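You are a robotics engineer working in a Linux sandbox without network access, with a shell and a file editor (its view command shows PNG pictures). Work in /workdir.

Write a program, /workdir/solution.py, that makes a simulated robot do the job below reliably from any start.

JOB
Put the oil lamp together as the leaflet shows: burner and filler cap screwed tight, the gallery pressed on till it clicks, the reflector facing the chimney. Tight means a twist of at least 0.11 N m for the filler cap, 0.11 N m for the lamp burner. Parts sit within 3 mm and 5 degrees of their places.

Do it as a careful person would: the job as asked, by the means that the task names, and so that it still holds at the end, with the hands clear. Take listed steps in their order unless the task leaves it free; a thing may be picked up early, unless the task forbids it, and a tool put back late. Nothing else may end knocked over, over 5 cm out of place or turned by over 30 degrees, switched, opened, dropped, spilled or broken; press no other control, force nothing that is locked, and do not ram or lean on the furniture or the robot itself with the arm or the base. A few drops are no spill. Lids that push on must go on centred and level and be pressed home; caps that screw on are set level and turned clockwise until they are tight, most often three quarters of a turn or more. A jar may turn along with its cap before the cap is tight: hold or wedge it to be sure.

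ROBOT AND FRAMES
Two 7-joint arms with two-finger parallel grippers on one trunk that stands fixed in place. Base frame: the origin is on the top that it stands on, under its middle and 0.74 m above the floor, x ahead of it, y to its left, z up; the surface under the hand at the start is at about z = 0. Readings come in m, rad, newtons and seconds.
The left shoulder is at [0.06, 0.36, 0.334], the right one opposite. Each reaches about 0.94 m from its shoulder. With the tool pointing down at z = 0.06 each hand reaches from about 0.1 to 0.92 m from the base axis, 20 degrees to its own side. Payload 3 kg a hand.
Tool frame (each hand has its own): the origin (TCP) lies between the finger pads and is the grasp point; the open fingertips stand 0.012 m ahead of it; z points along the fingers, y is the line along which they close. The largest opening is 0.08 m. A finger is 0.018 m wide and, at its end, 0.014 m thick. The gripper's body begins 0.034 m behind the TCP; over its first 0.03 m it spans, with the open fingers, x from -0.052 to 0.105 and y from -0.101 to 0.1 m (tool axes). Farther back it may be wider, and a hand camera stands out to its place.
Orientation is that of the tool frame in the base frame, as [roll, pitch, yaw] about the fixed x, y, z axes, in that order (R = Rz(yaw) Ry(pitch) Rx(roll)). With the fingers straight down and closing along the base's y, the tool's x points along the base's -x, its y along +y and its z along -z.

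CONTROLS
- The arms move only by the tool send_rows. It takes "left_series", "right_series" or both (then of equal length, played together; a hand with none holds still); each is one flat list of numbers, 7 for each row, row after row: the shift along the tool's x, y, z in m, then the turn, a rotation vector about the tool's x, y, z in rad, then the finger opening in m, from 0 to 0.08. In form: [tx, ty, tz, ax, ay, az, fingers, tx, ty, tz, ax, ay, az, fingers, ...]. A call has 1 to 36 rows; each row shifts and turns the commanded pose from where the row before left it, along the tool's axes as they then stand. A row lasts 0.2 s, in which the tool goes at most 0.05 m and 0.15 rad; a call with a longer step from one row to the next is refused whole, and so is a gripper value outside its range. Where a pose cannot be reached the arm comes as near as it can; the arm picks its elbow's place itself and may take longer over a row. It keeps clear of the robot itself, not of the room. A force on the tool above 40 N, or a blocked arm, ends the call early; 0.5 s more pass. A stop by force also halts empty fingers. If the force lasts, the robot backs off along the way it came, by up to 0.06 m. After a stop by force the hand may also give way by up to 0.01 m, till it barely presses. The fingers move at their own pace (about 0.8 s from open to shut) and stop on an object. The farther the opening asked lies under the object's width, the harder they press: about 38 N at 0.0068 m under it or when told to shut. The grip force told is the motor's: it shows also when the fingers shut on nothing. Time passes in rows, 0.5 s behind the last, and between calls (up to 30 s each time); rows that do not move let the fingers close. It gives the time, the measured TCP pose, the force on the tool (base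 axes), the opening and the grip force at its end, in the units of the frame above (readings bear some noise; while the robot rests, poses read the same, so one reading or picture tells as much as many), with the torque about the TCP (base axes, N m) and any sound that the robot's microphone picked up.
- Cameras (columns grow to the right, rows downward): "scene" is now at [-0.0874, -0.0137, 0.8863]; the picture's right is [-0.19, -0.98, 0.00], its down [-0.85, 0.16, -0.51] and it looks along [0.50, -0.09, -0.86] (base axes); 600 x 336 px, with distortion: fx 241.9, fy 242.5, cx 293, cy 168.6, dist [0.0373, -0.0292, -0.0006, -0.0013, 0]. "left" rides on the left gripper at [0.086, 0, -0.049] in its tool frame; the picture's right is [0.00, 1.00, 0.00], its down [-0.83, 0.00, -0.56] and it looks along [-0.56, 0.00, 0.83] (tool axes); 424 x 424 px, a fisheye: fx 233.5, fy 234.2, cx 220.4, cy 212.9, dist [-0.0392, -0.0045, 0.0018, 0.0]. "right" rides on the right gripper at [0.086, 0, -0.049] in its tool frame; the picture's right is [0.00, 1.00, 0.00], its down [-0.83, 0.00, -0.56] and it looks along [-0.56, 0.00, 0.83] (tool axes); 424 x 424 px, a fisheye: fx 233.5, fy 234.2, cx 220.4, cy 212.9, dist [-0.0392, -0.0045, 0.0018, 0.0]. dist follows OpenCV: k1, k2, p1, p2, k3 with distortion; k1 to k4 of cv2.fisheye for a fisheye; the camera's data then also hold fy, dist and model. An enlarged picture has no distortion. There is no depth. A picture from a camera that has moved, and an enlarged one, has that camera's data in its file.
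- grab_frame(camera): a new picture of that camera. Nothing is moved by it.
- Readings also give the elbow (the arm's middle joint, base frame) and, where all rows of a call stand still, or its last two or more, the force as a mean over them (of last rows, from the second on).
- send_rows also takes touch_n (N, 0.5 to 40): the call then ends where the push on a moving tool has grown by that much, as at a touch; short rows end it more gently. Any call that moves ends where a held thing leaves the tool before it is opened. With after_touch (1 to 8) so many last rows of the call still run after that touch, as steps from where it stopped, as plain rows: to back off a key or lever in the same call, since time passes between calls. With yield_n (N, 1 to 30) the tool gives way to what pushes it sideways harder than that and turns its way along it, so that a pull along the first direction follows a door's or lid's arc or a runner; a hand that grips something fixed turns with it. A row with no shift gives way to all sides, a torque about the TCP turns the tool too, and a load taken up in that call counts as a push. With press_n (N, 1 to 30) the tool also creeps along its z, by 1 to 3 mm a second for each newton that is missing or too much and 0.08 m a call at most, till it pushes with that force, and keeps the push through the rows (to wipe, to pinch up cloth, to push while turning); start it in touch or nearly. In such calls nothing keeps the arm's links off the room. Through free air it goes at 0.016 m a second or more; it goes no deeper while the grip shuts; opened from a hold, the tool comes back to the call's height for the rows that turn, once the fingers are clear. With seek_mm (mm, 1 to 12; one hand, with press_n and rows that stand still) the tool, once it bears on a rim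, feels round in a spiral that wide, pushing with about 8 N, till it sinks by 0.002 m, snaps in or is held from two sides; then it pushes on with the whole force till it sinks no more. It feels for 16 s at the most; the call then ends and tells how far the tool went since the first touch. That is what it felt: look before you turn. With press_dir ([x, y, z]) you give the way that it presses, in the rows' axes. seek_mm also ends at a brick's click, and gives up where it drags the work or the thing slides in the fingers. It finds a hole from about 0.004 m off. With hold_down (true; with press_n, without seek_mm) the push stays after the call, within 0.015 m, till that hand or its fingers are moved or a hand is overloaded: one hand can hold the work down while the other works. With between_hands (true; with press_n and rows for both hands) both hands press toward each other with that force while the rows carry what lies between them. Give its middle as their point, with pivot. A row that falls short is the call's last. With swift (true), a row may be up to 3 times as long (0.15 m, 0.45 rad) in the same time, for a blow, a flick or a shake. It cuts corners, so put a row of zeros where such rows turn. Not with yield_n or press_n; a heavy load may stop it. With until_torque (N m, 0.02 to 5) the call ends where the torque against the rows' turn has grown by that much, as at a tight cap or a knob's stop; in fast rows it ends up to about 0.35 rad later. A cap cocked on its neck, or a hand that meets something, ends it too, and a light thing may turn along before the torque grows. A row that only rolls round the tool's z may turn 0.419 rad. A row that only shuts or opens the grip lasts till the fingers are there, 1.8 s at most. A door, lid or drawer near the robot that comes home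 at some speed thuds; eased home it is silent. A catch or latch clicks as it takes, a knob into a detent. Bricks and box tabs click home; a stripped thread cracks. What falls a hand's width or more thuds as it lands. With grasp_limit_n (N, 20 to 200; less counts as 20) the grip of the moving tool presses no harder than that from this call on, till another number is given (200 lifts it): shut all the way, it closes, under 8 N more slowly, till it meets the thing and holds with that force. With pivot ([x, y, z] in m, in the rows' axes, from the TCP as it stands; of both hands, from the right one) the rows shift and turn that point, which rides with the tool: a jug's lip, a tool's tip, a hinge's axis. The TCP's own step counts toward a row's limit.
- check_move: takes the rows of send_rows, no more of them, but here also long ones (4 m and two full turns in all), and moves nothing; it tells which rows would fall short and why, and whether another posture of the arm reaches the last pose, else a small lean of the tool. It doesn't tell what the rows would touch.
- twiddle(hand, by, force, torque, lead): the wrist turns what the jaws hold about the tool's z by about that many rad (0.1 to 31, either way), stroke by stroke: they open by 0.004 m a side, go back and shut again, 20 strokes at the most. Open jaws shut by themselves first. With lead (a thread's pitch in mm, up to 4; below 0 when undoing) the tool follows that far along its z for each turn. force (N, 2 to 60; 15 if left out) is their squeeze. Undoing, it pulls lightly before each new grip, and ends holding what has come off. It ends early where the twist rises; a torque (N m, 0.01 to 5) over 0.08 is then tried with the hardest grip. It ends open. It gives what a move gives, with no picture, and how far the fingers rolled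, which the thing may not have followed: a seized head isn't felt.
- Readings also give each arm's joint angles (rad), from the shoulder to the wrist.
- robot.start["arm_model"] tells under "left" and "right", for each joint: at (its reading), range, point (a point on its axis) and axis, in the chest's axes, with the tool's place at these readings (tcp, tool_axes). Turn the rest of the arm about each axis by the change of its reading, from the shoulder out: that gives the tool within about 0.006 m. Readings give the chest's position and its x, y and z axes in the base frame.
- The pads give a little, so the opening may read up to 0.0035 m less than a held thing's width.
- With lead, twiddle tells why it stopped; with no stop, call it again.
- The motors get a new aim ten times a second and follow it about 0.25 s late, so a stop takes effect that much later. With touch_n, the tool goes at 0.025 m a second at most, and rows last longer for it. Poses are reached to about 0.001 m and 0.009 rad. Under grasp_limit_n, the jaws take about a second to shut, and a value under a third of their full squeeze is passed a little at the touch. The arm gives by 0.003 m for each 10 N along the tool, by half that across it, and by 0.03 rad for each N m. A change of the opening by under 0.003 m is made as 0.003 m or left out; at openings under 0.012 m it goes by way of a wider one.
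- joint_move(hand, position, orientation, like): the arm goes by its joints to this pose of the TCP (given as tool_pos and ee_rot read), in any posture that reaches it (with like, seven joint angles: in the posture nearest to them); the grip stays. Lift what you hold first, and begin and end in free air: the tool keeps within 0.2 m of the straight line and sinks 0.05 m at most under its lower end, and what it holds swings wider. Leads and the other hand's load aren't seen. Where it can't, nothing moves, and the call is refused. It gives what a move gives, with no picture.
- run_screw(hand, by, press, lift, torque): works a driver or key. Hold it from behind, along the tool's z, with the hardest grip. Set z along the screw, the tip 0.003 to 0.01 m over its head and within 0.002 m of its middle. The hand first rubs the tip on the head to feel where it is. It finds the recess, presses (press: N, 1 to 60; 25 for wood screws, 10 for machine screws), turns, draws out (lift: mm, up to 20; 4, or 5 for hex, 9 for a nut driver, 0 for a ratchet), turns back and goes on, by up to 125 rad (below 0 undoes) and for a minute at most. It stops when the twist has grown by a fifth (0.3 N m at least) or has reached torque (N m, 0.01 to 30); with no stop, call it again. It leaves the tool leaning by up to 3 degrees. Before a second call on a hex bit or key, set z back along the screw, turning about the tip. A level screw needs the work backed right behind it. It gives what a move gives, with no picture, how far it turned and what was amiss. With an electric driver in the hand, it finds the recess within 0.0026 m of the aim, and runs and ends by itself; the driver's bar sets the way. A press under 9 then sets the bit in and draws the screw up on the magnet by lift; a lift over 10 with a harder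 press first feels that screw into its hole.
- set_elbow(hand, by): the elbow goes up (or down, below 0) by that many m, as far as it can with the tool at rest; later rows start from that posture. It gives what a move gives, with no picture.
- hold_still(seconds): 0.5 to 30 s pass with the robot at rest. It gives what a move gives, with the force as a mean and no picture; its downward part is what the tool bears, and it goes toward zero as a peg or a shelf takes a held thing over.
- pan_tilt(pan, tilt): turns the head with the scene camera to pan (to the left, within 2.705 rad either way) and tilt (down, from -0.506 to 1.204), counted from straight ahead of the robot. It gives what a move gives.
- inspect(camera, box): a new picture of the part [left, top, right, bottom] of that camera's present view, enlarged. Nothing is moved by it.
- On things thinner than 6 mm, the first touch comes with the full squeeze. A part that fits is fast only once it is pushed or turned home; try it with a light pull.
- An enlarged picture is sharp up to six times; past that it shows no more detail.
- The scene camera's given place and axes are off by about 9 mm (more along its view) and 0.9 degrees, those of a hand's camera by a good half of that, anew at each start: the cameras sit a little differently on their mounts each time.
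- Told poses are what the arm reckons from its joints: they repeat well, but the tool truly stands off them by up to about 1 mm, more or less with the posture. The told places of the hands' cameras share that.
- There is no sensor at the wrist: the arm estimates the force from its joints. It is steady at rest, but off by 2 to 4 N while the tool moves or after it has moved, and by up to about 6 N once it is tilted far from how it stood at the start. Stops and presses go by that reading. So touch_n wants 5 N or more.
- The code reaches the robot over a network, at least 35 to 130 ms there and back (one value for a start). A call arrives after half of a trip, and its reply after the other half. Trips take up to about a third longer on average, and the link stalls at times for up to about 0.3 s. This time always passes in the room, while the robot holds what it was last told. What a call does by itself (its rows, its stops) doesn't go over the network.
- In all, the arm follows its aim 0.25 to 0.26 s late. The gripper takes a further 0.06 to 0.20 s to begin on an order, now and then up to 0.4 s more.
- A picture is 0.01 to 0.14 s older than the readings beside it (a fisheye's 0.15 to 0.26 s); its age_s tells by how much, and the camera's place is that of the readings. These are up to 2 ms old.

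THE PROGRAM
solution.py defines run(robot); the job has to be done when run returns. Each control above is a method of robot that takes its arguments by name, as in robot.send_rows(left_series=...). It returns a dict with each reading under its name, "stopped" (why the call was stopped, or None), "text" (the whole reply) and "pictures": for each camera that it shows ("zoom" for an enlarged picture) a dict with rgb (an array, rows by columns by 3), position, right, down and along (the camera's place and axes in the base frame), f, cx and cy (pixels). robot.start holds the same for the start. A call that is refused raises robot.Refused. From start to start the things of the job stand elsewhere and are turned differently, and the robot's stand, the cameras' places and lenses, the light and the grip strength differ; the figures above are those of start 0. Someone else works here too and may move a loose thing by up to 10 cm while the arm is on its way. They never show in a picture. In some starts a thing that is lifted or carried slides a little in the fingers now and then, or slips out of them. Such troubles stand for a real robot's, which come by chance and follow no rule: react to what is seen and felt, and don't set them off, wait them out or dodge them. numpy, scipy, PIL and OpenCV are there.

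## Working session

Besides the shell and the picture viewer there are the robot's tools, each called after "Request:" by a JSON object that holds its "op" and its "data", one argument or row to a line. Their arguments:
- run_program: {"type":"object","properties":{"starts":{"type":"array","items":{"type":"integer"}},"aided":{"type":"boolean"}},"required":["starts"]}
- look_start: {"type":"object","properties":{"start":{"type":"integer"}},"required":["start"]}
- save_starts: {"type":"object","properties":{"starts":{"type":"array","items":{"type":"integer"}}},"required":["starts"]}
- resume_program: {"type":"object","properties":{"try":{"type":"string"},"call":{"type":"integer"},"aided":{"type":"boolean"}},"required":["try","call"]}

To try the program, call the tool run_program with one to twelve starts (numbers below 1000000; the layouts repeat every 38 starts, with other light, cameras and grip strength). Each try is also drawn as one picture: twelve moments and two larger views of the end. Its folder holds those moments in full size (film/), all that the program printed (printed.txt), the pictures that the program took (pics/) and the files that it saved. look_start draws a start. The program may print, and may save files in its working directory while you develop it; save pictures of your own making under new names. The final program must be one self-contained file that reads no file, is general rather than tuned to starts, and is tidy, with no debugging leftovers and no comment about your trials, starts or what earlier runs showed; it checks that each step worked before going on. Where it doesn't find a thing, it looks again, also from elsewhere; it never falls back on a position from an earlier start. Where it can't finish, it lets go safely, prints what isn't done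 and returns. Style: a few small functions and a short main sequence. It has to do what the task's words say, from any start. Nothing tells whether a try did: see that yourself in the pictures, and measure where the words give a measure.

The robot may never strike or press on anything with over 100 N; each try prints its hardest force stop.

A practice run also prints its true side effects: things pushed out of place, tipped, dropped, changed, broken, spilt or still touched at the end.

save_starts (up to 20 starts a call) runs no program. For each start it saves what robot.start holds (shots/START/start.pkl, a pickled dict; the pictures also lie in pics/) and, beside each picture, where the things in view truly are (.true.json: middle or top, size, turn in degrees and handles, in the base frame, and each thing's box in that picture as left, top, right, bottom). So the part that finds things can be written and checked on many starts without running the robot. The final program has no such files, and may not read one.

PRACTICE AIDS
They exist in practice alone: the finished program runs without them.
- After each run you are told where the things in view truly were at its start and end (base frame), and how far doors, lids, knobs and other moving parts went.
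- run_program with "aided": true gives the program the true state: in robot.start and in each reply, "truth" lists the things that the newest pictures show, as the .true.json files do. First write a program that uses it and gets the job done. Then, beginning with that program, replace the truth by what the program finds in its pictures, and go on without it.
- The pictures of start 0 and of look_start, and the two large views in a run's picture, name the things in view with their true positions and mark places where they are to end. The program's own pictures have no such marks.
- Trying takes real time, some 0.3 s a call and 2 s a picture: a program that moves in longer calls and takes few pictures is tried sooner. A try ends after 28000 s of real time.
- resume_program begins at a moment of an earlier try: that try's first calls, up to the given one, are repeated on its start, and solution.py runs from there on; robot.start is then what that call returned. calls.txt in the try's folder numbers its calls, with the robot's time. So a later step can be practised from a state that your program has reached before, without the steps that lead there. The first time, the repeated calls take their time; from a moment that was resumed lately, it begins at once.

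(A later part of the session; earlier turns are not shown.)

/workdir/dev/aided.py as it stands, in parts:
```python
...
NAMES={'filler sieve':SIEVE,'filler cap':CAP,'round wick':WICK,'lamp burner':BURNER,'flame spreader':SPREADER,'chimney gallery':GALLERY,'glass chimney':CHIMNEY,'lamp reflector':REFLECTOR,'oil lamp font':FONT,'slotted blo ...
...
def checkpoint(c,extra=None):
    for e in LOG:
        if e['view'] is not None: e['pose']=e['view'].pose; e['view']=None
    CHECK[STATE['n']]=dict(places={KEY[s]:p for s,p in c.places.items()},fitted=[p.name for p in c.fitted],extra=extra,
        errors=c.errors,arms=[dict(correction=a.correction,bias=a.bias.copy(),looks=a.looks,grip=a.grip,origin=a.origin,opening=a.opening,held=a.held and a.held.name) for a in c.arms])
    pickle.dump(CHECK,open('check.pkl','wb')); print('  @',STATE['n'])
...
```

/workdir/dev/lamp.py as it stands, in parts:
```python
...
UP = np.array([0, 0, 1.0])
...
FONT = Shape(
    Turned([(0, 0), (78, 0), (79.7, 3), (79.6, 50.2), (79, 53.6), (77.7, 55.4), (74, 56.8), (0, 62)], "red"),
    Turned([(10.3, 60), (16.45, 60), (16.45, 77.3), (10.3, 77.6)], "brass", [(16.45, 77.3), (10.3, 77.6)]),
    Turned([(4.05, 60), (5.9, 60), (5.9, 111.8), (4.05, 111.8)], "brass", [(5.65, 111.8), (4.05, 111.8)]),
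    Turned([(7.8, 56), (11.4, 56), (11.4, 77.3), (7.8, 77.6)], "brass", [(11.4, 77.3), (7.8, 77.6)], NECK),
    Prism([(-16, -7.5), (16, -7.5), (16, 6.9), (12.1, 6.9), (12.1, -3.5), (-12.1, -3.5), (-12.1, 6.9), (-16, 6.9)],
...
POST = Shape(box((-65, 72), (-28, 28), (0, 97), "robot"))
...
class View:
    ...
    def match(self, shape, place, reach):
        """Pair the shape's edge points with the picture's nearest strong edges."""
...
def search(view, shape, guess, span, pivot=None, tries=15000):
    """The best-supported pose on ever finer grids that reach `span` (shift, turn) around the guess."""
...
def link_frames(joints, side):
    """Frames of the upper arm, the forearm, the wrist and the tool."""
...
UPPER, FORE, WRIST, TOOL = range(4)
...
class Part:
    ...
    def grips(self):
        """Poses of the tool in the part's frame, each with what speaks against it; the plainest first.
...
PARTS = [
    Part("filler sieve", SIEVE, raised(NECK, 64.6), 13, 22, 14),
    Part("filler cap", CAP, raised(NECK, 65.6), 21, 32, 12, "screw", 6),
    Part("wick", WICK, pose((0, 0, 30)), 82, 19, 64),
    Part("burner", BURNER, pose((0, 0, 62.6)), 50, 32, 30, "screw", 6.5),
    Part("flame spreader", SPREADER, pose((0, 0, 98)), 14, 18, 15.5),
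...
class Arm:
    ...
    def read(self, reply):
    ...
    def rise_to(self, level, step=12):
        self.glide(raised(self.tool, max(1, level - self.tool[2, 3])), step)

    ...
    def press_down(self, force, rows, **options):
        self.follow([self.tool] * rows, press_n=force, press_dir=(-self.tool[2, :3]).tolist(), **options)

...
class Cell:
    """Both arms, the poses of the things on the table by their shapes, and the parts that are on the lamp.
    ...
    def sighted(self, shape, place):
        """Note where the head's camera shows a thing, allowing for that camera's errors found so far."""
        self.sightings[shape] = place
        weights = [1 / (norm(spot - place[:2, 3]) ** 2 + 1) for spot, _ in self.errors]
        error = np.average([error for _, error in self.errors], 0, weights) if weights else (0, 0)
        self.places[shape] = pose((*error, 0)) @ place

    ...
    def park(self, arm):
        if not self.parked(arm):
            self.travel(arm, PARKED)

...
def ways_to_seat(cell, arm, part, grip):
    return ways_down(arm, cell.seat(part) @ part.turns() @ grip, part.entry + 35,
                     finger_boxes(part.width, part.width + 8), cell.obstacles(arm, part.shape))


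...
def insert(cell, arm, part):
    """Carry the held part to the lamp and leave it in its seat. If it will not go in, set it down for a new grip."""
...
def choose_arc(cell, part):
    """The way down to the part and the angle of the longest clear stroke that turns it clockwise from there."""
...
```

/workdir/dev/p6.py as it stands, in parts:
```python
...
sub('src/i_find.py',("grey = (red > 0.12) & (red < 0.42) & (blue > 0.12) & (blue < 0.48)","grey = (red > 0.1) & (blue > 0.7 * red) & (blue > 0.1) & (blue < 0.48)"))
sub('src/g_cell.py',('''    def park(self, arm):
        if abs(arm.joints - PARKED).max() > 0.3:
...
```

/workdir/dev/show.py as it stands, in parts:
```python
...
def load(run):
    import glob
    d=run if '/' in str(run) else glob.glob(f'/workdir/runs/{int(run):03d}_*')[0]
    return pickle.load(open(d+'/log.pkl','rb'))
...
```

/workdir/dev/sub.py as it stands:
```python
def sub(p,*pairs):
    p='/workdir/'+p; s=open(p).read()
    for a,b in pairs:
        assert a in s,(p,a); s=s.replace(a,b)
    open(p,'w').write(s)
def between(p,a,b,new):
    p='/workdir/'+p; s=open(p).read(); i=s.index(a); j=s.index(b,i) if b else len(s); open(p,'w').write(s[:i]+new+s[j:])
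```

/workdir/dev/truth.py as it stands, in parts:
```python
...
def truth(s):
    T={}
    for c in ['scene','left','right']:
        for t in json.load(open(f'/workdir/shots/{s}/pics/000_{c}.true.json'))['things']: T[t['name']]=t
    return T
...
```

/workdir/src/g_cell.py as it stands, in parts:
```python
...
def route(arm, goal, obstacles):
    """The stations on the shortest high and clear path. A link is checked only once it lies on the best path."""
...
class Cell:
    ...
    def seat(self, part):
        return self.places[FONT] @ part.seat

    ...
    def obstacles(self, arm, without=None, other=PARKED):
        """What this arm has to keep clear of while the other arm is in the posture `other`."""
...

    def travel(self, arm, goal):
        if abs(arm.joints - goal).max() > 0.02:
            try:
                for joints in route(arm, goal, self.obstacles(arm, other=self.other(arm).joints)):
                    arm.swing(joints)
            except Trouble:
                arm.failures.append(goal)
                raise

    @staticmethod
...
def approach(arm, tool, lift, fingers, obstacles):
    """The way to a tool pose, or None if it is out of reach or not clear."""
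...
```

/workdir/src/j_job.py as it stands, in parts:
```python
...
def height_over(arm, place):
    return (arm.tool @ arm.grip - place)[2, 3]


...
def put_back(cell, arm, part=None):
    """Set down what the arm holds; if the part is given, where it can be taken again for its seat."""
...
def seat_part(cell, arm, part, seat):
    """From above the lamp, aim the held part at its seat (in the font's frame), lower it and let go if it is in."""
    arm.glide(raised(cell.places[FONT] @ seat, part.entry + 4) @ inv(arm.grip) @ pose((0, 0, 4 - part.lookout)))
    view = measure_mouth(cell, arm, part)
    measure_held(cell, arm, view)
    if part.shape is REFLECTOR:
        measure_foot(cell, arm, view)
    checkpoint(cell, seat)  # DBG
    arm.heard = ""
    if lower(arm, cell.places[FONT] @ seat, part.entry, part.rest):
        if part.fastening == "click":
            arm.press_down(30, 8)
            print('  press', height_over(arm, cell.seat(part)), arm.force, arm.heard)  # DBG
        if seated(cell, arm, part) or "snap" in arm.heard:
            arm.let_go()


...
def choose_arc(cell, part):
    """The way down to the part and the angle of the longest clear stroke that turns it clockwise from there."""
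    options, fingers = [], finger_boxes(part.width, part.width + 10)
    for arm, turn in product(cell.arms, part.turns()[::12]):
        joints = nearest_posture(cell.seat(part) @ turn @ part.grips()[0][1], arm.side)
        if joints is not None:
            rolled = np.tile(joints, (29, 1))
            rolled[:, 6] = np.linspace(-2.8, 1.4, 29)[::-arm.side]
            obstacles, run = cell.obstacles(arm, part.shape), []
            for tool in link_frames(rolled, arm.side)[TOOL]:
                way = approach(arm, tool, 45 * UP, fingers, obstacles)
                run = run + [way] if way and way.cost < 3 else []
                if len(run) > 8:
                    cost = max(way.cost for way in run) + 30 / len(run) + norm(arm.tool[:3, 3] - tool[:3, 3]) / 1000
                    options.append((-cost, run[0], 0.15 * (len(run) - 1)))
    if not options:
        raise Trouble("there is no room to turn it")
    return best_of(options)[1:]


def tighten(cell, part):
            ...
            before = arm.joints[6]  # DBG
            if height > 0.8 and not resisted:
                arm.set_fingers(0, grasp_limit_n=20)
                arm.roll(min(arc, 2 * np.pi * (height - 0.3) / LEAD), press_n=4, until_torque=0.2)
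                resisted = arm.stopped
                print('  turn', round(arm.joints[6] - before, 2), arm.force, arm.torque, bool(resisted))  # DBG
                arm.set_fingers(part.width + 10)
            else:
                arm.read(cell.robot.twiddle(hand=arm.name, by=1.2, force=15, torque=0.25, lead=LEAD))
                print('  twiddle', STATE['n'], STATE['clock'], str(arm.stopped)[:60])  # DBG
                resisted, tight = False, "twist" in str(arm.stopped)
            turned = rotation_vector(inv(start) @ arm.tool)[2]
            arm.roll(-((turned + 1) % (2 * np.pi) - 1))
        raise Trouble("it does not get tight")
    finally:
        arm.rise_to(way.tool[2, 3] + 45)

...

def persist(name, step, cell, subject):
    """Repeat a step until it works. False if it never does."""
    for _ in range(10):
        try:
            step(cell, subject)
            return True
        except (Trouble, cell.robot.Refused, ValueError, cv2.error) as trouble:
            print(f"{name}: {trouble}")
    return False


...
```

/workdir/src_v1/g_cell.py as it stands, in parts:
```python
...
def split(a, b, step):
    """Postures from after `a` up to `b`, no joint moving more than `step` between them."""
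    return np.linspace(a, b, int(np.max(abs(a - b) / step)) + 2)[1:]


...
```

```bash
cd /workdir/dev; cat > w5.py <<'EOF'
import aided,truth,pickle
from aided import *
class R:
    class Refused(Exception): pass
r=R(); r.start=pickle.load(open('/workdir/shots/14/start.pkl','rb')); c=Cell(r)
k=pickle.load(open('/workdir/runs/039_start242/check.pkl','rb'))[146]
W={NAMES[s]:p for s,p in k['places'].items()}
for sh,p in W.items(): c.sighted(sh,p)
c.errors=[(np.zeros(2),np.zeros(2))]; c.sightings.pop(FONT); c.sightings.pop(POST); c.fitted=PARTS[:2]; part=PARTS[1]
def arc():
    try: w,a=choose_arc(c,part); return w.arm.name,round(a,2),round(w.cost,2),w.hover
    except Trouble as t: return t
print('plain',arc())
w=ways_to_seat(c,c.arms[0],part,part.grips()[0][1])[0]; c.arms[0].failures.append(w.hover); print('after a slip on the way to',w.hover,arc())
EOF
python3 w5.py; cd ..; for s in 244 247; do tail -135 runs/038_start$s/calls.txt | head -75 | awk '{d=$2-p; p=$2; printf "%s:%s(%.1f) ", $1,substr($4,1,4),d}'; echo; echo; done
```

```text
plain ('left', 2.1, np.float64(1.28), array([1.12, 0.33, 0.  , 2.19, 0.  , 0.62, 1.34]))
after a slip on the way to [ 1.03  0.31  0.09  2.19 -0.05  0.65 -0.52] ('left', 1.2, np.float64(2.29), array([ 1.12,  0.33,  0.  ,  2.19, -0.  ,  0.62,  1.4 ]))
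479:hold(794.0) 480:insp(0.0) 481:send(2.3) 482:hold(1.1) 483:insp(0.0) 484:insp(0.9) 485:insp(0.9) 486:send(2.4) 487:send(1.3) 488:hold(1.1) 489:insp(0.1) 490:insp(0.7) 491:join(4.0) 492:join(2.4) 493:join(2.5) 494:chec(0.0) 495:chec(0.1) 496:chec(0.0) 497:chec(0.1) 498:join(2.3) 499:join(2.1) 500:join(1.9) 501:hold(1.1) 502:insp(0.0) 503:send(1.8) 504:send(2.0) 505:send(1.6) 506:send(1.4) 507:chec(0.5) 508:chec(0.1) 509:join(2.1) 510:join(2.1) 511:join(1.1) 512:hold(1.1) 513:insp(0.0) 514:send(1.9) 515:hold(1.0) 516:insp(0.1) 517:insp(0.8) 518:insp(1.1) 519:send(3.0) 520:hold(1.0) 521:insp(0.1) 522:send(2.7) 523:send(6.8) 524:send(1.2) 525:hold(1.1) 526:insp(0.0) 527:insp(1.2) 528:insp(1.2) 529:send(2.7) 530:send(1.4) 531:hold(1.1) 532:insp(0.0) 533:insp(1.0) 534:join(3.6) 535:join(3.4) 536:join(2.5) 537:chec(0.1) 538:chec(0.1) 539:chec(0.0) 540:chec(0.1) 541:join(3.5) 542:join(3.3) 543:join(1.1) 544:hold(1.1) 545:insp(0.0) 546:send(1.7) 547:send(2.0) 548:send(1.5) 549:send(1.2) 550:chec(0.3) 551:chec(0.1) 552:join(1.4) 553:join(1.9) 

410:hold(643.0) 411:insp(0.0) 412:send(1.7) 413:send(1.9) 414:send(1.5) 415:send(1.2) 416:chec(0.5) 417:chec(0.1) 418:join(1.6) 419:join(2.2) 420:join(1.3) 421:hold(1.1) 422:insp(0.0) 423:send(1.8) 424:hold(1.1) 425:insp(0.0) 426:insp(0.9) 427:insp(0.9) 428:send(2.7) 429:hold(1.0) 430:insp(0.1) 431:send(0.8) 432:hold(1.0) 433:insp(0.1) 434:send(3.7) 435:send(1.2) 436:hold(1.0) 437:insp(0.1) 438:insp(1.3) 439:insp(0.9) 440:send(2.5) 441:send(1.4) 442:hold(1.0) 443:insp(0.1) 444:insp(0.9) 445:chec(2.4) 446:chec(0.0) 447:chec(0.1) 448:chec(0.0) 449:join(1.8) 450:join(2.3) 451:join(1.0) 452:hold(1.1) 453:insp(0.0) 454:send(1.7) 455:send(2.0) 456:send(1.5) 457:send(1.2) 458:chec(0.3) 459:chec(0.0) 460:join(1.6) 461:join(2.5) 462:hold(1.1) 463:insp(0.0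) 464:send(1.5) 465:hold(1.1) 466:insp(0.0) 467:insp(1.2) 468:insp(1.4) 469:send(2.4) 470:hold(1.1) 471:insp(0.0) 472:send(0.8) 473:hold(1.0) 474:insp(0.1) 475:send(0.7) 476:hold(1.1) 477:insp(0.0) 478:send(0.8) 479:hold(1.1) 480:insp(0.0) 481:send(3.5) 482:hold(1.0) 483:insp(0.1) 484:insp(0.9) 
```

```bash
cd /workdir/dev; cat > /tmp/e.py <<'EOF'
from sub import *
sub('src/g_cell.py',
('''        if abs(arm.joints - goal).max() > 0.02:
            try:''','''        held = arm.held
        if abs(arm.joints - goal).max() > 0.02:
            try:'''),
('''            except Trouble:
                arm.failures.append(goal)
''','''            except Trouble:
                if arm.held is held:
                    arm.failures.append(goal)
'''),
('''    def travel(self, arm, goal):
''','''    def travel(self, arm, goal):
        """Go to a posture by a clear route. One that fails, other than by a slip, is shunned afterwards."""
'''))
sub('src/j_job.py',
('''        if part.fastening == "click":
            arm.press_down(30, 8)
            print('  press', height_over(arm, cell.seat(part)), arm.force, arm.heard)  # DBG
''','''        for force in (14, 22, 30):
            if part.fastening == "click" and "snap" not in arm.heard:
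                arm.press_down(force, 7)
                print('  press', force, height_over(arm, cell.seat(part)), arm.force, arm.heard)  # DBG
'''),
('''            obstacles, run = cell.obstacles(arm, part.shape), []
            for tool in link_frames(rolled, arm.side)[TOOL]:
                way = approach(arm, tool, 45 * UP, fingers, obstacles)
                run = run + [way] if way and way.cost < 3 else []
                if len(run) > 8:
                    cost = max(way.cost for way in run) + 30 / len(run) + norm(arm.tool[:3, 3] - tool[:3, 3]) / 1000
                    options.append((-cost, run[0], 0.15 * (len(run) - 1)))
''','''            obstacles, detour = cell.obstacles(arm, part.shape), norm((arm.tool - cell.seat(part))[:3, 3]) / 1000
            ways = [approach(arm, tool, 45 * UP, fingers, obstacles) for tool in link_frames(rolled, arm.side)[TOOL]]
            strokes = [ways[first:last] for last in range(30) for first in range(last - 4) if all(ways[first:last])]
            options += [(-max(way.cost for way in stroke) - 30 / len(stroke) - detour, stroke[0], 0.15 * (len(stroke) - 1))
                        for stroke in strokes]
'''),
('by=1.2, force=15','by=min(arc, 1.2), force=15'),
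('''the angle of the longest clear stroke that''','''the angle of a long, clear stroke that'''))
sub('src/j_job.py',('''            options += [(-max(way.cost for way in stroke) - 30 / len(stroke) - detour, stroke[0], 0.15 * (len(stroke) - 1))
                        for stroke in strokes]
''','''            for stroke in strokes:
                cost = max(way.cost for way in stroke) + 30 / len(stroke) + detour
                options.append((-cost, stroke[0], 0.15 * (len(stroke) - 1)))
'''))
EOF
PYTHONPATH=.:$PYTHONPATH python3 /tmp/e.py; python3 build.py; python3 w5.py; (python3 t7.py "range(0,38,2)" > /tmp/t7a.txt &  python3 t7.py "range(1,38,2)" > /tmp/t7b.txt; wait); cat /tmp/t7a.txt /tmp/t7b.txt | sort -n | grep -o "^[0-9]*\|\[[^]]*\]\|FAIL[A-Z]* *[a-z]*" | tr '\n' ' '
```

```text
unused [] undefined [] lines 1743 long []
plain ('left', 2.1, np.float64(1.11), array([ 1.12,  0.33, -0.  ,  2.19,  0.  ,  0.62,  1.25]))
after a slip on the way to [ 1.03  0.31  0.09  2.19 -0.05  0.65 -0.52] ('left', 1.2, np.float64(2.29), array([ 1.12,  0.33,  0.  ,  2.19, -0.  ,  0.62,  1.4 ]))
0 [l2.1] [l3.8] 1 [r4.2] [r4.2] 2 [l4.2] [l4.2] 3 [l4.2] [r4.2] 4 [l4.2] [l4.2] 5 [l4.0] [l4.2] 6 [l4.2] [l4.2] 7 [l4.0] [l4.2] 8 [r4.2] [r4.2] 9 [l4.2] [l4.2] 10 [l1.6] [r4.2] 11 [l4.0] [l4.2] 12 [l4.2] [l4.2] 13 [r4.0] [r4.2] 14 [l2.1] [l4.2] 15 [r4.0] [r4.2] 16 [r4.0] [r4.2] 17 [r4.2] [r4.2] 18 [r4.0] [r4.2] 19 [l4.2] [r4.2] 20 [l4.2] [l4.2] 21 [l4.2] [l4.2] 22 [r4.2] [l4.0] 23 [l1.6] [l4.2] 24 [r4.0] [r4.2] 25 [l4.0] [l4.2] 26 [r1.5] [r4.2] 27 [l4.2] [l4.2] 28 [l4.2] [r4.2] 29 [l4.0] [l4.2] 30 [r4.2] [r4.2] 31 [l4.0] [l4.2] 32 [r4.0] [r4.2] 33 [l1.9] [l4.0] 34 [l4.2] [l4.2] 35 [r4.2] [r4.2] 36 [r4.2] [r4.2] 37 [r4.2] [r4.2] 
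```

```bash
cd /workdir; python3 - <<'EOF'
import glob,re,pickle,numpy as np,sys
sys.path.insert(0,'dev'); import truth
for f in sorted(glob.glob('runs/*/out.txt')):
    L=open(f).read().splitlines(); s=int(re.search(r'start(\d+)',f).group(1))
    for i,l in enumerate(L):
        if 'LOST' in l or ('left the tool' in l and not any('LOST' in x for x in L[i:i+2])):
            head=[x for x in L[:i] if re.match(r'[a-z ]+ (left|right) cost',x)]
            calls=[x.split() for x in open(f.replace('out.txt','calls.txt'))]
            n=int(re.search(r'(\d+) [\d.]+ ',l).group(1)); pos=np.array(re.findall(r'\[([^\]]*)\]',l)[-1 if 'LOST' in l else -2].split(),float)
            font=np.array(truth.truth(s%38)['oil lamp font']['centre'])*1e3
            print(f[5:17],head[-1].split(' cost')[0] if head else '',n,' '.join(c[3][:4] for c in calls[max(0,n-6):n]),'dist',round(np.linalg.norm((pos-font)[:2])),'z',round(pos[2]))
EOF
```

```text
027_start198 burner right 283 hold insp send send send send dist 231 z 104
027_start200 filler cap right 101 hold insp send send send send dist 291 z 86
027_start200 burner right 338 hold insp send send send send dist 416 z 101
027_start202 reflector right 461 hold insp send send send send dist 171 z 229
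030_start198  4 send join send join dist 232 z 103Traceback (most recent call last):
  File "<stdin>", line 9, in <module>
AttributeError: 'NoneType' object has no attribute 'group'
```

```bash
cd /workdir; grep -H -E "LOST|left the tool" runs/*/out.txt | cut -c6-200 | sed 's/out.txt//; s/; the commanded pose//; s/stopped (\(.*\) hand): the held thing/\1/'
```

```text
027_start198/:  ! 283 462.8 None stopped in row 3 (right hand): the held thing left the tool; the comma [ 0.59  0.94  0.78  1.66 -0.74  0.6  -3.33] [261.9 332.3 103.3] [-1.4 -1.3 -1.1]
027_start198/:  ! LOST 283 462.8 0.0 [262.09 331.59 103.82]
027_start200/:  ! 101 153.7 None stopped in row 3 (right hand): the held thing left the tool; the comma [0.82 0.3  0.5  2.47 0.62 0.74 0.65] [93.9 63.2 85.8] [-0.6  0.1 -1.1]
027_start200/:  ! LOST 101 153.7 7.4 [93.89 63.7  86.25]
027_start200/:  ! 338 482.9 None stopped in row 3 (right hand): the held thing left the tool; the comma [ 1.12  1.15  0.04  0.84 -0.04  1.16 -0.56] [394.3 359.8 101.3] [0.7 0.  0. ]
027_start202/:  ! 461 707.0 None stopped in row 3 (right hand): the held thing left the tool; the comma [ 0.74 -0.39  0.03  2.8  -0.65  1.26 -0.62] [ 327.5 -247.5  228.4] [-0.2 -0.4 -0.4]
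027_start202/:  ! LOST 461 707.0 0.0 [ 327.61 -248.36  229.08]
030_start198/:  ! 4 463.8 None stopped in row 3 (right hand): the held thing left the tool; the comma [ 0.59  0.94  0.78  1.66 -0.74  0.59 -3.33] [261.3 332.2 103.3] [-1.4 -1.4 -1.3]
030_start198/:lift: stopped in row 3 (right hand): the held thing left the tool; 22.0 0.0
032_start207/:  ! 135 271.0 None right left the tool [ 0.8   0.47  0.    1.78 -0.01  0.87  1.07] [519.9 114.8 195.1] [-0.5  2.1  5.6]
032_start207/:  ! LOST 135 271.0 6.8 [520.2  115.55 195.61]
032_start207/:  ! 180 372.6 None stopped in row 3 (right hand): the held thing left the tool; the comma [0.21 0.59 0.01 1.88 0.04 1.28 0.05] [ 544.5 -241.8   77.4] [-1.9  1.6 -2.1]
032_start207/:  ! 761 1278.3 None stopped in row 3 (right hand): the held thing left the tool; the comma [ 0.61  0.38  0.33  1.96 -0.41  1.85 -3.33] [367.  -83.9 218.1] [-2.   2.5 -2.9]
032_start215/:  ! 273 527.3 None stopped in row 4 (left hand): the held thing left the tool; the comman [ 0.37 -0.03  0.02  2.61  0.01  0.56 -0.56] [460.9 196.  162.4] [ 3.1 -0.7 -1.5]
032_start215/:  ! LOST 273 527.3 8.4 [461.65 195.83 162.1 ]
032_start218/:  ! 297 444.7 None stopped in row 3 (right hand): the held thing left the tool; the comma [ 1.34  0.43  0.15  2.21 -0.13  0.5  -0.63] [ 93.3 190.3  83.6] [0.5 1.  0.8]
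032_start218/:  ! LOST 297 444.7 17.6 [ 93.3  191.18  84.2 ]
032_start218/:  ! 508 1012.1 None right left the tool [-0.41  0.55  0.04  1.96  0.16  1.51 -0.16] [ 471.9 -483.5  103.4] [-0.6  1.7  0.4]
032_start218/:  ! 708 1344.4 thud left left the tool  [ 0.13 -0.18 -0.5   2.38  0.22  0.76  0.93] [542.4 522.7 306.4] [-1.8 -0.9  2.4]
035_start234/:  ! 331 583.0 thud right left the tool [ 0.88  0.17  0.44  2.29  0.28  0.48 -0.96] [194.3 192.9 207.8] [-1.1 -1.1  0.4]
035_start234/:  ! LOST 331 583.0 0.0 [195.04 192.97 208.42]
```

```bash
cd /workdir/dev; cat > /tmp/e.py <<'EOF'
from sub import *
between('src/j_job.py','def persist(',None,'''def stand_down(cell, arm):
    """Set down what the arm still holds, and move it out of the way."""
    if arm.held is not None:
        put_back(cell, arm)
    cell.park(arm)


def persist(name, step, cell, *subjects, tries=10):
    """Repeat a step until it works. False if it never does."""
    for _ in range(tries):
        try:
            step(cell, *subjects)
            return True
        except (Trouble, cell.robot.Refused, LookupError, ValueError, cv2.error) as trouble:
            print(f"{name}: {trouble}")
            if not isinstance(trouble, Trouble): __import__('traceback').print_exc(file=__import__('sys').stdout)  # DBG
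    return False


def run(robot):
    cell, to_do = Cell(robot), list(PARTS)
    for arm in cell.arms:
        arm.rise_to(400, step=40)
    if all(persist(f"{arm.name} camera", calibrate_on_font, cell, arm) for arm in cell.arms):
        persist("a part", locate, cell, *[part.shape for part in PARTS], tries=1)
        checkpoint(cell)  # DBG
        while to_do and persist(to_do[0].name, assemble, cell, to_do[0]):
            to_do.pop(0)
    for arm in sorted(cell.arms, key=lambda arm: arm.held is None):
        persist(f"{arm.name} arm", stand_down, cell, arm, tries=3)
    print("Not done: " + ", ".join(part.name for part in to_do) if to_do else "The lamp is put together.")
''')
EOF
PYTHONPATH=.:$PYTHONPATH python3 /tmp/e.py; python3 build.py; cp wrap_real.py ../solution.py
```

```text
unused [] undefined [] lines 1746 long []
```

Request:
{"op": "run_program", "data": {
  "starts": [251,252,253,254,255,256,257,258,259,260,261,262],
  "aided": true
}}

```text
start 251: the program ran to its end; ended at 909 s after 597 calls; force stops 0; side effects: none; picture: runs/040_start251/film.png
truly, at the start (base frame, m): oil lamp font middle [0.398, -0.133, 0.056], turned -89.0 degrees; filler sieve middle [0.112, -0.036, 0.011], turned -62.0 degrees; round wick middle [0.345, 0.15, 0.045], turned -112.0 degrees; glass chimney middle [0.225, -0.277, 0.075], turned 155.0 degrees; lamp reflector middle [0.389, -0.312, 0.097], turned -64.0 degrees; filler cap middle [0.512, 0.216, 0.013], turned 94.0 degrees; lamp burner middle [0.476, 0.104, 0.022], turned -83.0 degrees; chimney gallery middle [0.223, -0.128, 0.013], turned 16.0 degrees; slotted block middle [0.392, -0.311, 0.018], turned -64.0 degrees; lamp leaflet middle [0.654, -0.176, 0.133], turned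 -89.0 degrees; lamp parts rack middle [0.319, 0.085, 0.008], turned -112.0 degrees
truly, at the end (base frame, m): oil lamp font middle [0.396, -0.133, 0.056], turned -89.0 degrees; round wick middle [0.389, -0.143, 0.071], turned -155.0 degrees; flame spreader middle [0.389, -0.143, 0.112], turned 160.0 degrees; glass chimney middle [0.389, -0.144, 0.169], turned -122.0 degrees; lamp reflector middle [0.472, -0.143, 0.11], turned -87.0 degrees; filler cap middle [0.39, -0.201, 0.079], turned 93.0 degrees; lamp burner middle [0.389, -0.143, 0.085], turned -104.0 degrees; chimney gallery middle [0.389, -0.143, 0.102], turned -36.0 degrees
  ! LOST 294 447.2 0.0 [474.42 103.99 101.65]
burner: it has slipped from the fingers
reflector: it has slipped from the fingers
real 3079 cpu 267 calls 597

start 252: the program ran to its end; ended at 863 s after 534 calls; force stops 0; side effects: none; picture: runs/040_start252/film.png
truly, at the start (base frame, m): oil lamp font middle [0.324, 0.007, 0.056], turned 143.0 degrees; round wick middle [0.356, 0.344, 0.045], turned -106.0 degrees; flame spreader middle [0.439, 0.188, 0.014], turned 130.0 degrees; glass chimney middle [0.288, -0.317, 0.075], turned 76.0 degrees; lamp reflector middle [0.355, -0.185, 0.097], turned -101.0 degrees; filler cap middle [0.065, 0.09, 0.013], turned -169.0 degrees; lamp burner middle [0.214, 0.298, 0.022], turned -8.0 degrees; chimney gallery middle [0.049, -0.151, 0.013], turned -33.0 degrees; lamp leaflet middle [0.604, -0.037, 0.133], turned -98.0 degrees; lamp parts rack middle [0.336, 0.276, 0.008], turned -106.0 degrees; slotted block middle [0.358, -0.186, 0.018], turned -101.0 degrees
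truly, at the end (base frame, m): oil lamp font middle [0.324, 0.007, 0.056], turned 143.0 degrees; round wick middle [0.32, 0.019, 0.071], turned 71.0 degrees; flame spreader middle [0.321, 0.017, 0.112], turned -160.0 degrees; glass chimney middle [0.32, 0.019, 0.169], turned 76.0 degrees; lamp reflector middle [0.271, -0.048, 0.111], turned 142.0 degrees; filler cap middle [0.274, 0.053, 0.079], turned -123.0 degrees; lamp burner middle [0.321, 0.018, 0.085], turned 66.0 degrees; chimney gallery middle [0.321, 0.018, 0.102], turned -39.0 degrees
real 3017 cpu 274 calls 534

start 253: the program ran to its end; ended at 861 s after 515 calls; force stops 0; side effects: none; picture: runs/040_start253/film.png
truly, at the start (base frame, m): oil lamp font middle [0.212, -0.027, 0.056], turned -70.0 degrees; filler sieve middle [0.389, -0.002, 0.011], turned 20.0 degrees; round wick middle [0.461, 0.195, 0.045], turned -83.0 degrees; flame spreader middle [0.38, 0.077, 0.014], turned -144.0 degrees; glass chimney middle [0.43, -0.1, 0.075], turned -81.0 degrees; lamp reflector middle [0.304, -0.273, 0.097], turned -119.0 degrees; filler cap middle [0.117, 0.2, 0.013], turned -64.0 degrees; lamp burner middle [0.323, 0.128, 0.022], turned 85.0 degrees; chimney gallery middle [0.165, -0.207, 0.013], turned 102.0 degrees; lamp leaflet middle [0.66, -0.178, 0.133], turned -100.0 degrees; lamp parts rack middle [0.469, 0.126, 0.008], turned -83.0 degrees; slotted block middle [0.306, -0.274, 0.018], turned -119.0 degrees
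truly, at the end (base frame, m): oil lamp font middle [0.212, -0.028, 0.056], turned -70.0 degrees; filler sieve middle [0.228, -0.093, 0.076], turned -44.0 degrees; round wick middle [0.209, -0.039, 0.071], turned -121.0 degrees; flame spreader middle [0.209, -0.039, 0.112], turned -167.0 degrees; glass chimney middle [0.208, -0.039, 0.169], turned -97.0 degrees; lamp reflector middle [0.284, -0.012, 0.11], turned -70.0 degrees; filler cap middle [0.229, -0.093, 0.079], turned -21.0 degrees; lamp burner middle [0.208, -0.039, 0.085], turned 57.0 degrees; chimney gallery middle [0.208, -0.039, 0.102], turned -72.0 degrees
real 3120 cpu 209 calls 515

start 254: the program ran to its end; ended at 1020 s after 623 calls; force stops 0; side effects: none; picture: runs/040_start254/film.png
truly, at the start (base frame, m): oil lamp font middle [0.207, 0.157, 0.056], turned 156.0 degrees; filler sieve middle [0.198, 0.316, 0.011], turned 82.0 degrees; round wick middle [0.387, 0.413, 0.045], turned -68.0 degrees; flame spreader middle [0.305, 0.362, 0.014], turned 45.0 degrees; glass chimney middle [0.155, -0.186, 0.075], turned 38.0 degrees; lamp reflector middle [0.442, -0.123, 0.097], turned -73.0 degrees; filler cap middle [0.426, 0.084, 0.013], turned 148.0 degrees; lamp burner middle [0.255, 0.442, 0.022], turned 33.0 degrees; chimney gallery middle [0.175, -0.01, 0.013], turned -105.0 degrees; lamp leaflet middle [0.611, 0.166, 0.133], turned -89.0 degrees; lamp parts rack middle [0.414, 0.348, 0.008], turned -68.0 degrees; slotted block middle [0.445, -0.122, 0.018], turned -73.0 degrees
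truly, at the end (base frame, m): oil lamp font middle [0.206, 0.157, 0.056], turned 157.0 degrees; filler sieve middle [0.146, 0.19, 0.076], turned -56.0 degrees; round wick middle [0.2, 0.166, 0.071], turned -74.0 degrees; flame spreader middle [0.199, 0.167, 0.112], turned 107.0 degrees; glass chimney middle [0.199, 0.168, 0.169], turned -90.0 degrees; lamp reflector middle [0.167, 0.091, 0.111], turned 155.0 degrees; filler cap middle [0.146, 0.19, 0.079], turned -175.0 degrees; lamp burner middle [0.2, 0.167, 0.085], turned -38.0 degrees; chimney gallery middle [0.2, 0.167, 0.102], turned -127.0 degrees
filler cap: it is not as it was seen
  ! LOST 293 494.2 0.0 [388.99 410.42 164.39]
wick: it has slipped from the fingers
real 3409 cpu 268 calls 623

start 255: the program ran to its end; ended at 778 s after 480 calls; force stops 0; side effects: none; picture: runs/040_start255/film.png
truly, at the start (base frame, m): oil lamp font middle [0.232, -0.088, 0.056], turned -112.0 degrees; filler sieve middle [0.085, 0.139, 0.011], turned -87.0 degrees; round wick middle [0.31, 0.252, 0.045], turned -74.0 degrees; flame spreader middle [0.4, -0.162, 0.014], turned 78.0 degrees; glass chimney middle [0.216, -0.403, 0.075], turned 103.0 degrees; lamp reflector middle [0.36, -0.356, 0.097], turned -70.0 degrees; filler cap middle [0.146, 0.102, 0.013], turned -67.0 degrees; lamp burner middle [0.462, 0.129, 0.022], turned 35.0 degrees; chimney gallery middle [0.195, -0.289, 0.013], turned -20.0 degrees; lamp leaflet middle [0.58, -0.15, 0.133], turned -90.0 degrees; slotted block middle [0.363, -0.355, 0.018], turned -70.0 degrees; lamp parts rack middle [0.329, 0.185, 0.008], turned -74.0 degrees
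truly, at the end (base frame, m): oil lamp font middle [0.232, -0.088, 0.056], turned -112.0 degrees; round wick middle [0.222, -0.095, 0.071], turned -172.0 degrees; flame spreader middle [0.222, -0.095, 0.112], turned -48.0 degrees; glass chimney middle [0.222, -0.095, 0.169], turned 178.0 degrees; lamp reflector middle [0.299, -0.125, 0.111], turned -112.0 degrees; filler cap middle [0.2, -0.148, 0.079], turned -37.0 degrees; lamp burner middle [0.222, -0.095, 0.085], turned 60.0 degrees; chimney gallery middle [0.222, -0.095, 0.102], turned 35.0 degrees
real 2737 cpu 204 calls 480

start 256: the program ran to its end; ended at 2380 s after 1643 calls; force stops 0; side effects: oil spreader on the floor; picture: runs/040_start256/film.png
truly, at the start (base frame, m): oil lamp font middle [0.322, 0.17, 0.056], turned -49.0 degrees; filler sieve middle [0.234, 0.426, 0.011], turned 67.0 degrees; round wick middle [0.38, 0.535, 0.045], turned -83.0 degrees; flame spreader middle [0.539, 0.361, 0.014], turned 64.0 degrees; glass chimney middle [0.136, -0.153, 0.075], turned -174.0 degrees; lamp reflector middle [0.4, -0.048, 0.097], turned -71.0 degrees; filler cap middle [0.101, 0.169, 0.013], turned -22.0 degrees; lamp burner middle [0.247, 0.354, 0.022], turned -27.0 degrees; chimney gallery middle [0.284, -0.072, 0.013], turned -45.0 degrees; lamp leaflet middle [0.621, 0.063, 0.133], turned -80.0 degrees; lamp parts rack middle [0.389, 0.466, 0.008], turned -83.0 degrees; slotted block middle [0.403, -0.047, 0.018], turned -71.0 degrees
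truly, at the end (base frame, m): oil lamp font middle [0.323, 0.17, 0.056], turned -48.0 degrees; filler sieve middle [0.362, 0.115, 0.076], turned 70.0 degrees; round wick middle [0.325, 0.158, 0.071], turned -138.0 degrees; flame spreader middle [0.805, 1.906, -0.731], turned -78.0 degrees; glass chimney middle [0.136, -0.153, 0.075], turned -174.0 degrees; lamp reflector middle [0.4, -0.048, 0.097], turned -71.0 degrees; filler cap middle [0.363, 0.115, 0.079], turned 19.0 degrees; lamp burner middle [0.324, 0.158, 0.085], turned 52.0 degrees; chimney gallery middle [0.284, -0.072, 0.013], turned -45.0 degrees
s not as it was seen
  ! LOST 392 653.2 0.0 [ 548.23 -242.77  383.36]
flame spreader: it has slipped from the fingers
flame spreader: it is nowhere to be seen
flame spreader: it is nowhere to be seen
flame spreader: it is nowhere to be seen
flame spreader: it is nowhere to be seen
flame spreader: it is nowhere to be seen
flame spreader: it is nowhere to be seen
flame spreader: it is nowhere to be seen
flame spreader: it is nowhere to be seen
Not done: flame spreader, gallery, chimney, reflector
real 6224 cpu 325 calls 1643

start 257: the program ran to its end; ended at 888 s after 589 calls; force stops 0; side effects: none; picture: runs/040_start257/film.png
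truly, at the start (base frame, m): oil lamp font middle [0.257, -0.108, 0.056], turned -155.0 degrees; filler sieve middle [0.304, 0.316, 0.011], turned -150.0 degrees; round wick middle [0.471, 0.114, 0.045], turned -92.0 degrees; flame spreader middle [0.258, 0.059, 0.014], turned 83.0 degrees; glass chimney middle [0.229, -0.444, 0.075], turned 35.0 degrees; lamp reflector middle [0.461, -0.375, 0.097], turned -89.0 degrees; filler cap middle [0.419, 0.301, 0.013], turned 57.0 degrees; lamp burner middle [0.346, 0.058, 0.022], turned 73.0 degrees; chimney gallery middle [0.458, -0.203, 0.013], turned 36.0 degrees; slotted block middle [0.464, -0.375, 0.018], turned -89.0 degrees; lamp leaflet middle [0.673, -0.086, 0.133], turned -95.0 degrees; lamp parts rack middle [0.468, 0.044, 0.008], turned -92.0 degrees
truly, at the end (base frame, m): oil lamp font middle [0.256, -0.107, 0.056], turned -156.0 degrees; filler sieve middle [0.192, -0.128, 0.076], turned -58.0 degrees; round wick middle [0.244, -0.105, 0.071], turned -133.0 degrees; flame spreader middle [0.244, -0.105, 0.112], turned 91.0 degrees; glass chimney middle [0.245, -0.105, 0.169], turned -16.0 degrees; lamp reflector middle [0.278, -0.18, 0.111], turned -157.0 degrees; filler cap middle [0.191, -0.128, 0.079], turned -22.0 degrees; lamp burner middle [0.244, -0.105, 0.085], turned 122.0 degrees; chimney gallery middle [0.244, -0.105, 0.102], turned -17.0 degrees
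real 3084 cpu 202 calls 589

start 258: the program ran to its end; ended at 896 s after 557 calls; force stops 0; side effects: none; picture: runs/040_start258/film.png
truly, at the start (base frame, m): oil lamp font middle [0.23, 0.081, 0.056], turned -90.0 degrees; filler sieve middle [0.256, 0.326, 0.011], turned 134.0 degrees; round wick middle [0.383, 0.261, 0.045], turned -88.0 degrees; flame spreader middle [0.322, 0.428, 0.014], turned 65.0 degrees; glass chimney middle [0.44, -0.409, 0.075], turned 102.0 degrees; lamp reflector middle [0.339, -0.258, 0.097], turned -79.0 degrees; filler cap middle [0.446, 0.058, 0.013], turned -171.0 degrees; lamp burner middle [0.525, 0.239, 0.022], turned -55.0 degrees; chimney gallery middle [0.213, -0.184, 0.013], turned -63.0 degrees; lamp leaflet middle [0.6, -0.027, 0.133], turned -95.0 degrees; slotted block middle [0.342, -0.257, 0.018], turned -79.0 degrees; lamp parts rack middle [0.386, 0.191, 0.008], turned -88.0 degrees
truly, at the end (base frame, m): oil lamp font middle [0.23, 0.08, 0.056], turned -90.0 degrees; filler sieve middle [0.223, 0.013, 0.076], turned 148.0 degrees; round wick middle [0.224, 0.07, 0.071], turned -83.0 degrees; flame spreader middle [0.224, 0.071, 0.112], turned -2.0 degrees; glass chimney middle [0.223, 0.071, 0.169], turned -150.0 degrees; lamp reflector middle [0.306, 0.069, 0.111], turned -88.0 degrees; filler cap middle [0.223, 0.012, 0.079], turned -48.0 degrees; lamp burner middle [0.223, 0.07, 0.085], turned -107.0 degrees; chimney gallery middle [0.223, 0.07, 0.102], turned -99.0 degrees
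filler sieve: the fingers missed it
real 3142 cpu 235 calls 557

start 259: the program ran to its end; ended at 827 s after 509 calls; force stops 0; side effects: none; picture: runs/040_start259/film.png
truly, at the start (base frame, m): oil lamp font middle [0.269, -0.086, 0.056], turned -63.0 degrees; filler sieve middle [0.584, 0.228, 0.011], turned -96.0 degrees; round wick middle [0.393, 0.217, 0.045], turned -85.0 degrees; flame spreader middle [0.198, 0.14, 0.014], turned -122.0 degrees; glass chimney middle [0.077, -0.161, 0.075], turned 131.0 degrees; lamp reflector middle [0.331, -0.376, 0.097], turned -69.0 degrees; filler cap middle [0.263, 0.072, 0.013], turned 35.0 degrees; lamp burner middle [0.518, 0.231, 0.022], turned -94.0 degrees; chimney gallery middle [0.367, -0.258, 0.013], turned -92.0 degrees; lamp leaflet middle [0.64, -0.044, 0.133], turned -97.0 degrees; lamp parts rack middle [0.399, 0.147, 0.008], turned -85.0 degrees; slotted block middle [0.334, -0.375, 0.018], turned -69.0 degrees
truly, at the end (base frame, m): oil lamp font middle [0.27, -0.085, 0.056], turned -62.0 degrees; filler sieve middle [0.294, -0.148, 0.076], turned -151.0 degrees; round wick middle [0.267, -0.097, 0.071], turned -124.0 degrees; flame spreader middle [0.268, -0.097, 0.112], turned -147.0 degrees; glass chimney middle [0.267, -0.098, 0.169], turned -150.0 degrees; lamp reflector middle [0.342, -0.06, 0.111], turned -60.0 degrees; filler cap middle [0.295, -0.148, 0.079], turned 23.0 degrees; lamp burner middle [0.268, -0.097, 0.085], turned -84.0 degrees; chimney gallery middle [0.268, -0.097, 0.102], turned -79.0 degrees
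chimney: there is no clear route
real 2846 cpu 207 calls 509

start 260: the program ran to its end; ended at 543 s after 333 calls; force stops 0; side effects: none; picture: runs/040_start260/film.png
truly, at the start (base frame, m): oil lamp font middle [0.352, -0.063, 0.056], turned 51.0 degrees; filler sieve middle [0.465, 0.195, 0.011], turned 51.0 degrees; round wick middle [0.325, 0.304, 0.045], turned -77.0 degrees; flame spreader middle [0.214, 0.283, 0.014], turned -22.0 degrees; glass chimney middle [0.298, -0.256, 0.075], turned -37.0 degrees; lamp reflector middle [0.42, -0.326, 0.097], turned -90.0 degrees; filler cap middle [0.126, 0.237, 0.013], turned 99.0 degrees; lamp burner middle [0.156, 0.101, 0.022], turned 23.0 degrees; chimney gallery middle [0.178, 0.013, 0.013], turned 94.0 degrees; lamp leaflet middle [0.674, -0.098, 0.133], turned -94.0 degrees; slotted block middle [0.424, -0.326, 0.018], turned -90.0 degrees; lamp parts rack middle [0.341, 0.236, 0.008], turned -77.0 degrees
truly, at the end (base frame, m): oil lamp font middle [0.352, -0.063, 0.056], turned 51.0 degrees; filler sieve middle [0.4, -0.014, 0.076], turned 34.0 degrees; round wick middle [0.325, 0.304, 0.045], turned -77.0 degrees; flame spreader middle [0.214, 0.283, 0.014], turned -22.0 degrees; glass chimney middle [0.298, -0.256, 0.075], turned -37.0 degrees; lamp reflector middle [0.42, -0.326, 0.097], turned -90.0 degrees; filler cap middle [0.175, 0.286, 0.013], turned 96.0 degrees; lamp burner middle [0.156, 0.101, 0.022], turned 23.0 degrees; chimney gallery middle [0.178, 0.013, 0.013], turned 94.0 degrees
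filler cap: it is not as it was seen
filler cap: the fingers missed it
filler cap: the fingers missed it
filler cap: the fingers missed it
filler cap: the arm does not get there
filler cap: the arm does not get there
filler cap: the fingers missed it
filler cap: the fingers missed it
filler cap: the fingers missed it
filler cap: the arm does not get there
Not done: filler cap, wick, burner, flame spreader, gallery, chimney, reflector
real 1485 cpu 189 calls 333

start 261: the program ran to its end; ended at 805 s after 536 calls; force stops 0; side effects: none; picture: runs/040_start261/film.png
truly, at the start (base frame, m): oil lamp font middle [0.305, -0.124, 0.056], turned -105.0 degrees; filler sieve middle [0.31, 0.057, 0.011], turned -3.0 degrees; round wick middle [0.366, 0.294, 0.045], turned -92.0 degrees; flame spreader middle [0.438, 0.035, 0.014], turned -90.0 degrees; glass chimney middle [0.264, -0.486, 0.075], turned 82.0 degrees; lamp reflector middle [0.36, -0.304, 0.097], turned -102.0 degrees; filler cap middle [0.176, 0.023, 0.013], turned 96.0 degrees; lamp burner middle [0.143, 0.214, 0.022], turned -146.0 degrees; chimney gallery middle [0.473, -0.251, 0.013], turned 92.0 degrees; lamp leaflet middle [0.644, -0.156, 0.133], turned -87.0 degrees; slotted block middle [0.364, -0.304, 0.018], turned -102.0 degrees; lamp parts rack middle [0.365, 0.224, 0.008], turned -92.0 degrees
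truly, at the end (base frame, m): oil lamp font middle [0.305, -0.124, 0.056], turned -105.0 degrees; filler sieve middle [0.28, -0.187, 0.076], turned -6.0 degrees; round wick middle [0.295, -0.131, 0.071], turned -120.0 degrees; flame spreader middle [0.296, -0.132, 0.112], turned -142.0 degrees; glass chimney middle [0.296, -0.132, 0.169], turned 158.0 degrees; lamp reflector middle [0.376, -0.152, 0.111], turned -105.0 degrees; filler cap middle [0.281, -0.188, 0.079], turned 180.0 degrees; lamp burner middle [0.295, -0.132, 0.085], turned -38.0 degrees; chimney gallery middle [0.295, -0.132, 0.102], turned 122.0 degrees
real 2740 cpu 197 calls 536

start 262: the program ran to its end; ended at 822 s after 538 calls; force stops 0; side effects: none; picture: runs/040_start262/film.png
truly, at the start (base frame, m): oil lamp font middle [0.368, -0.011, 0.056], turned -116.0 degrees; filler sieve middle [0.083, 0.192, 0.011], turned -87.0 degrees; round wick middle [0.346, 0.301, 0.045], turned -115.0 degrees; flame spreader middle [0.427, 0.304, 0.014], turned 46.0 degrees; glass chimney middle [0.232, -0.35, 0.075], turned 51.0 degrees; lamp reflector middle [0.385, -0.255, 0.097], turned -116.0 degrees; filler cap middle [0.16, -0.125, 0.013], turned 12.0 degrees; lamp burner middle [0.121, 0.093, 0.022], turned -10.0 degrees; chimney gallery middle [0.143, -0.224, 0.013], turned 66.0 degrees; lamp leaflet middle [0.648, -0.004, 0.133], turned -80.0 degrees; slotted block middle [0.387, -0.256, 0.018], turned -116.0 degrees
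truly, at the end (base frame, m): oil lamp font middle [0.368, -0.011, 0.056], turned -117.0 degrees; round wick middle [0.357, -0.017, 0.071], turned 127.0 degrees; flame spreader middle [0.357, -0.017, 0.112], turned -4.0 degrees; glass chimney middle [0.358, -0.017, 0.169], turned 47.0 degrees; lamp reflector middle [0.431, -0.053, 0.111], turned -117.0 degrees; filler cap middle [0.331, -0.068, 0.079], turned 29.0 degrees; lamp burner middle [0.357, -0.017, 0.085], turned -54.0 degrees; chimney gallery middle [0.357, -0.017, 0.102], turned 118.0 degrees
real 2938 cpu 208 calls 538
```

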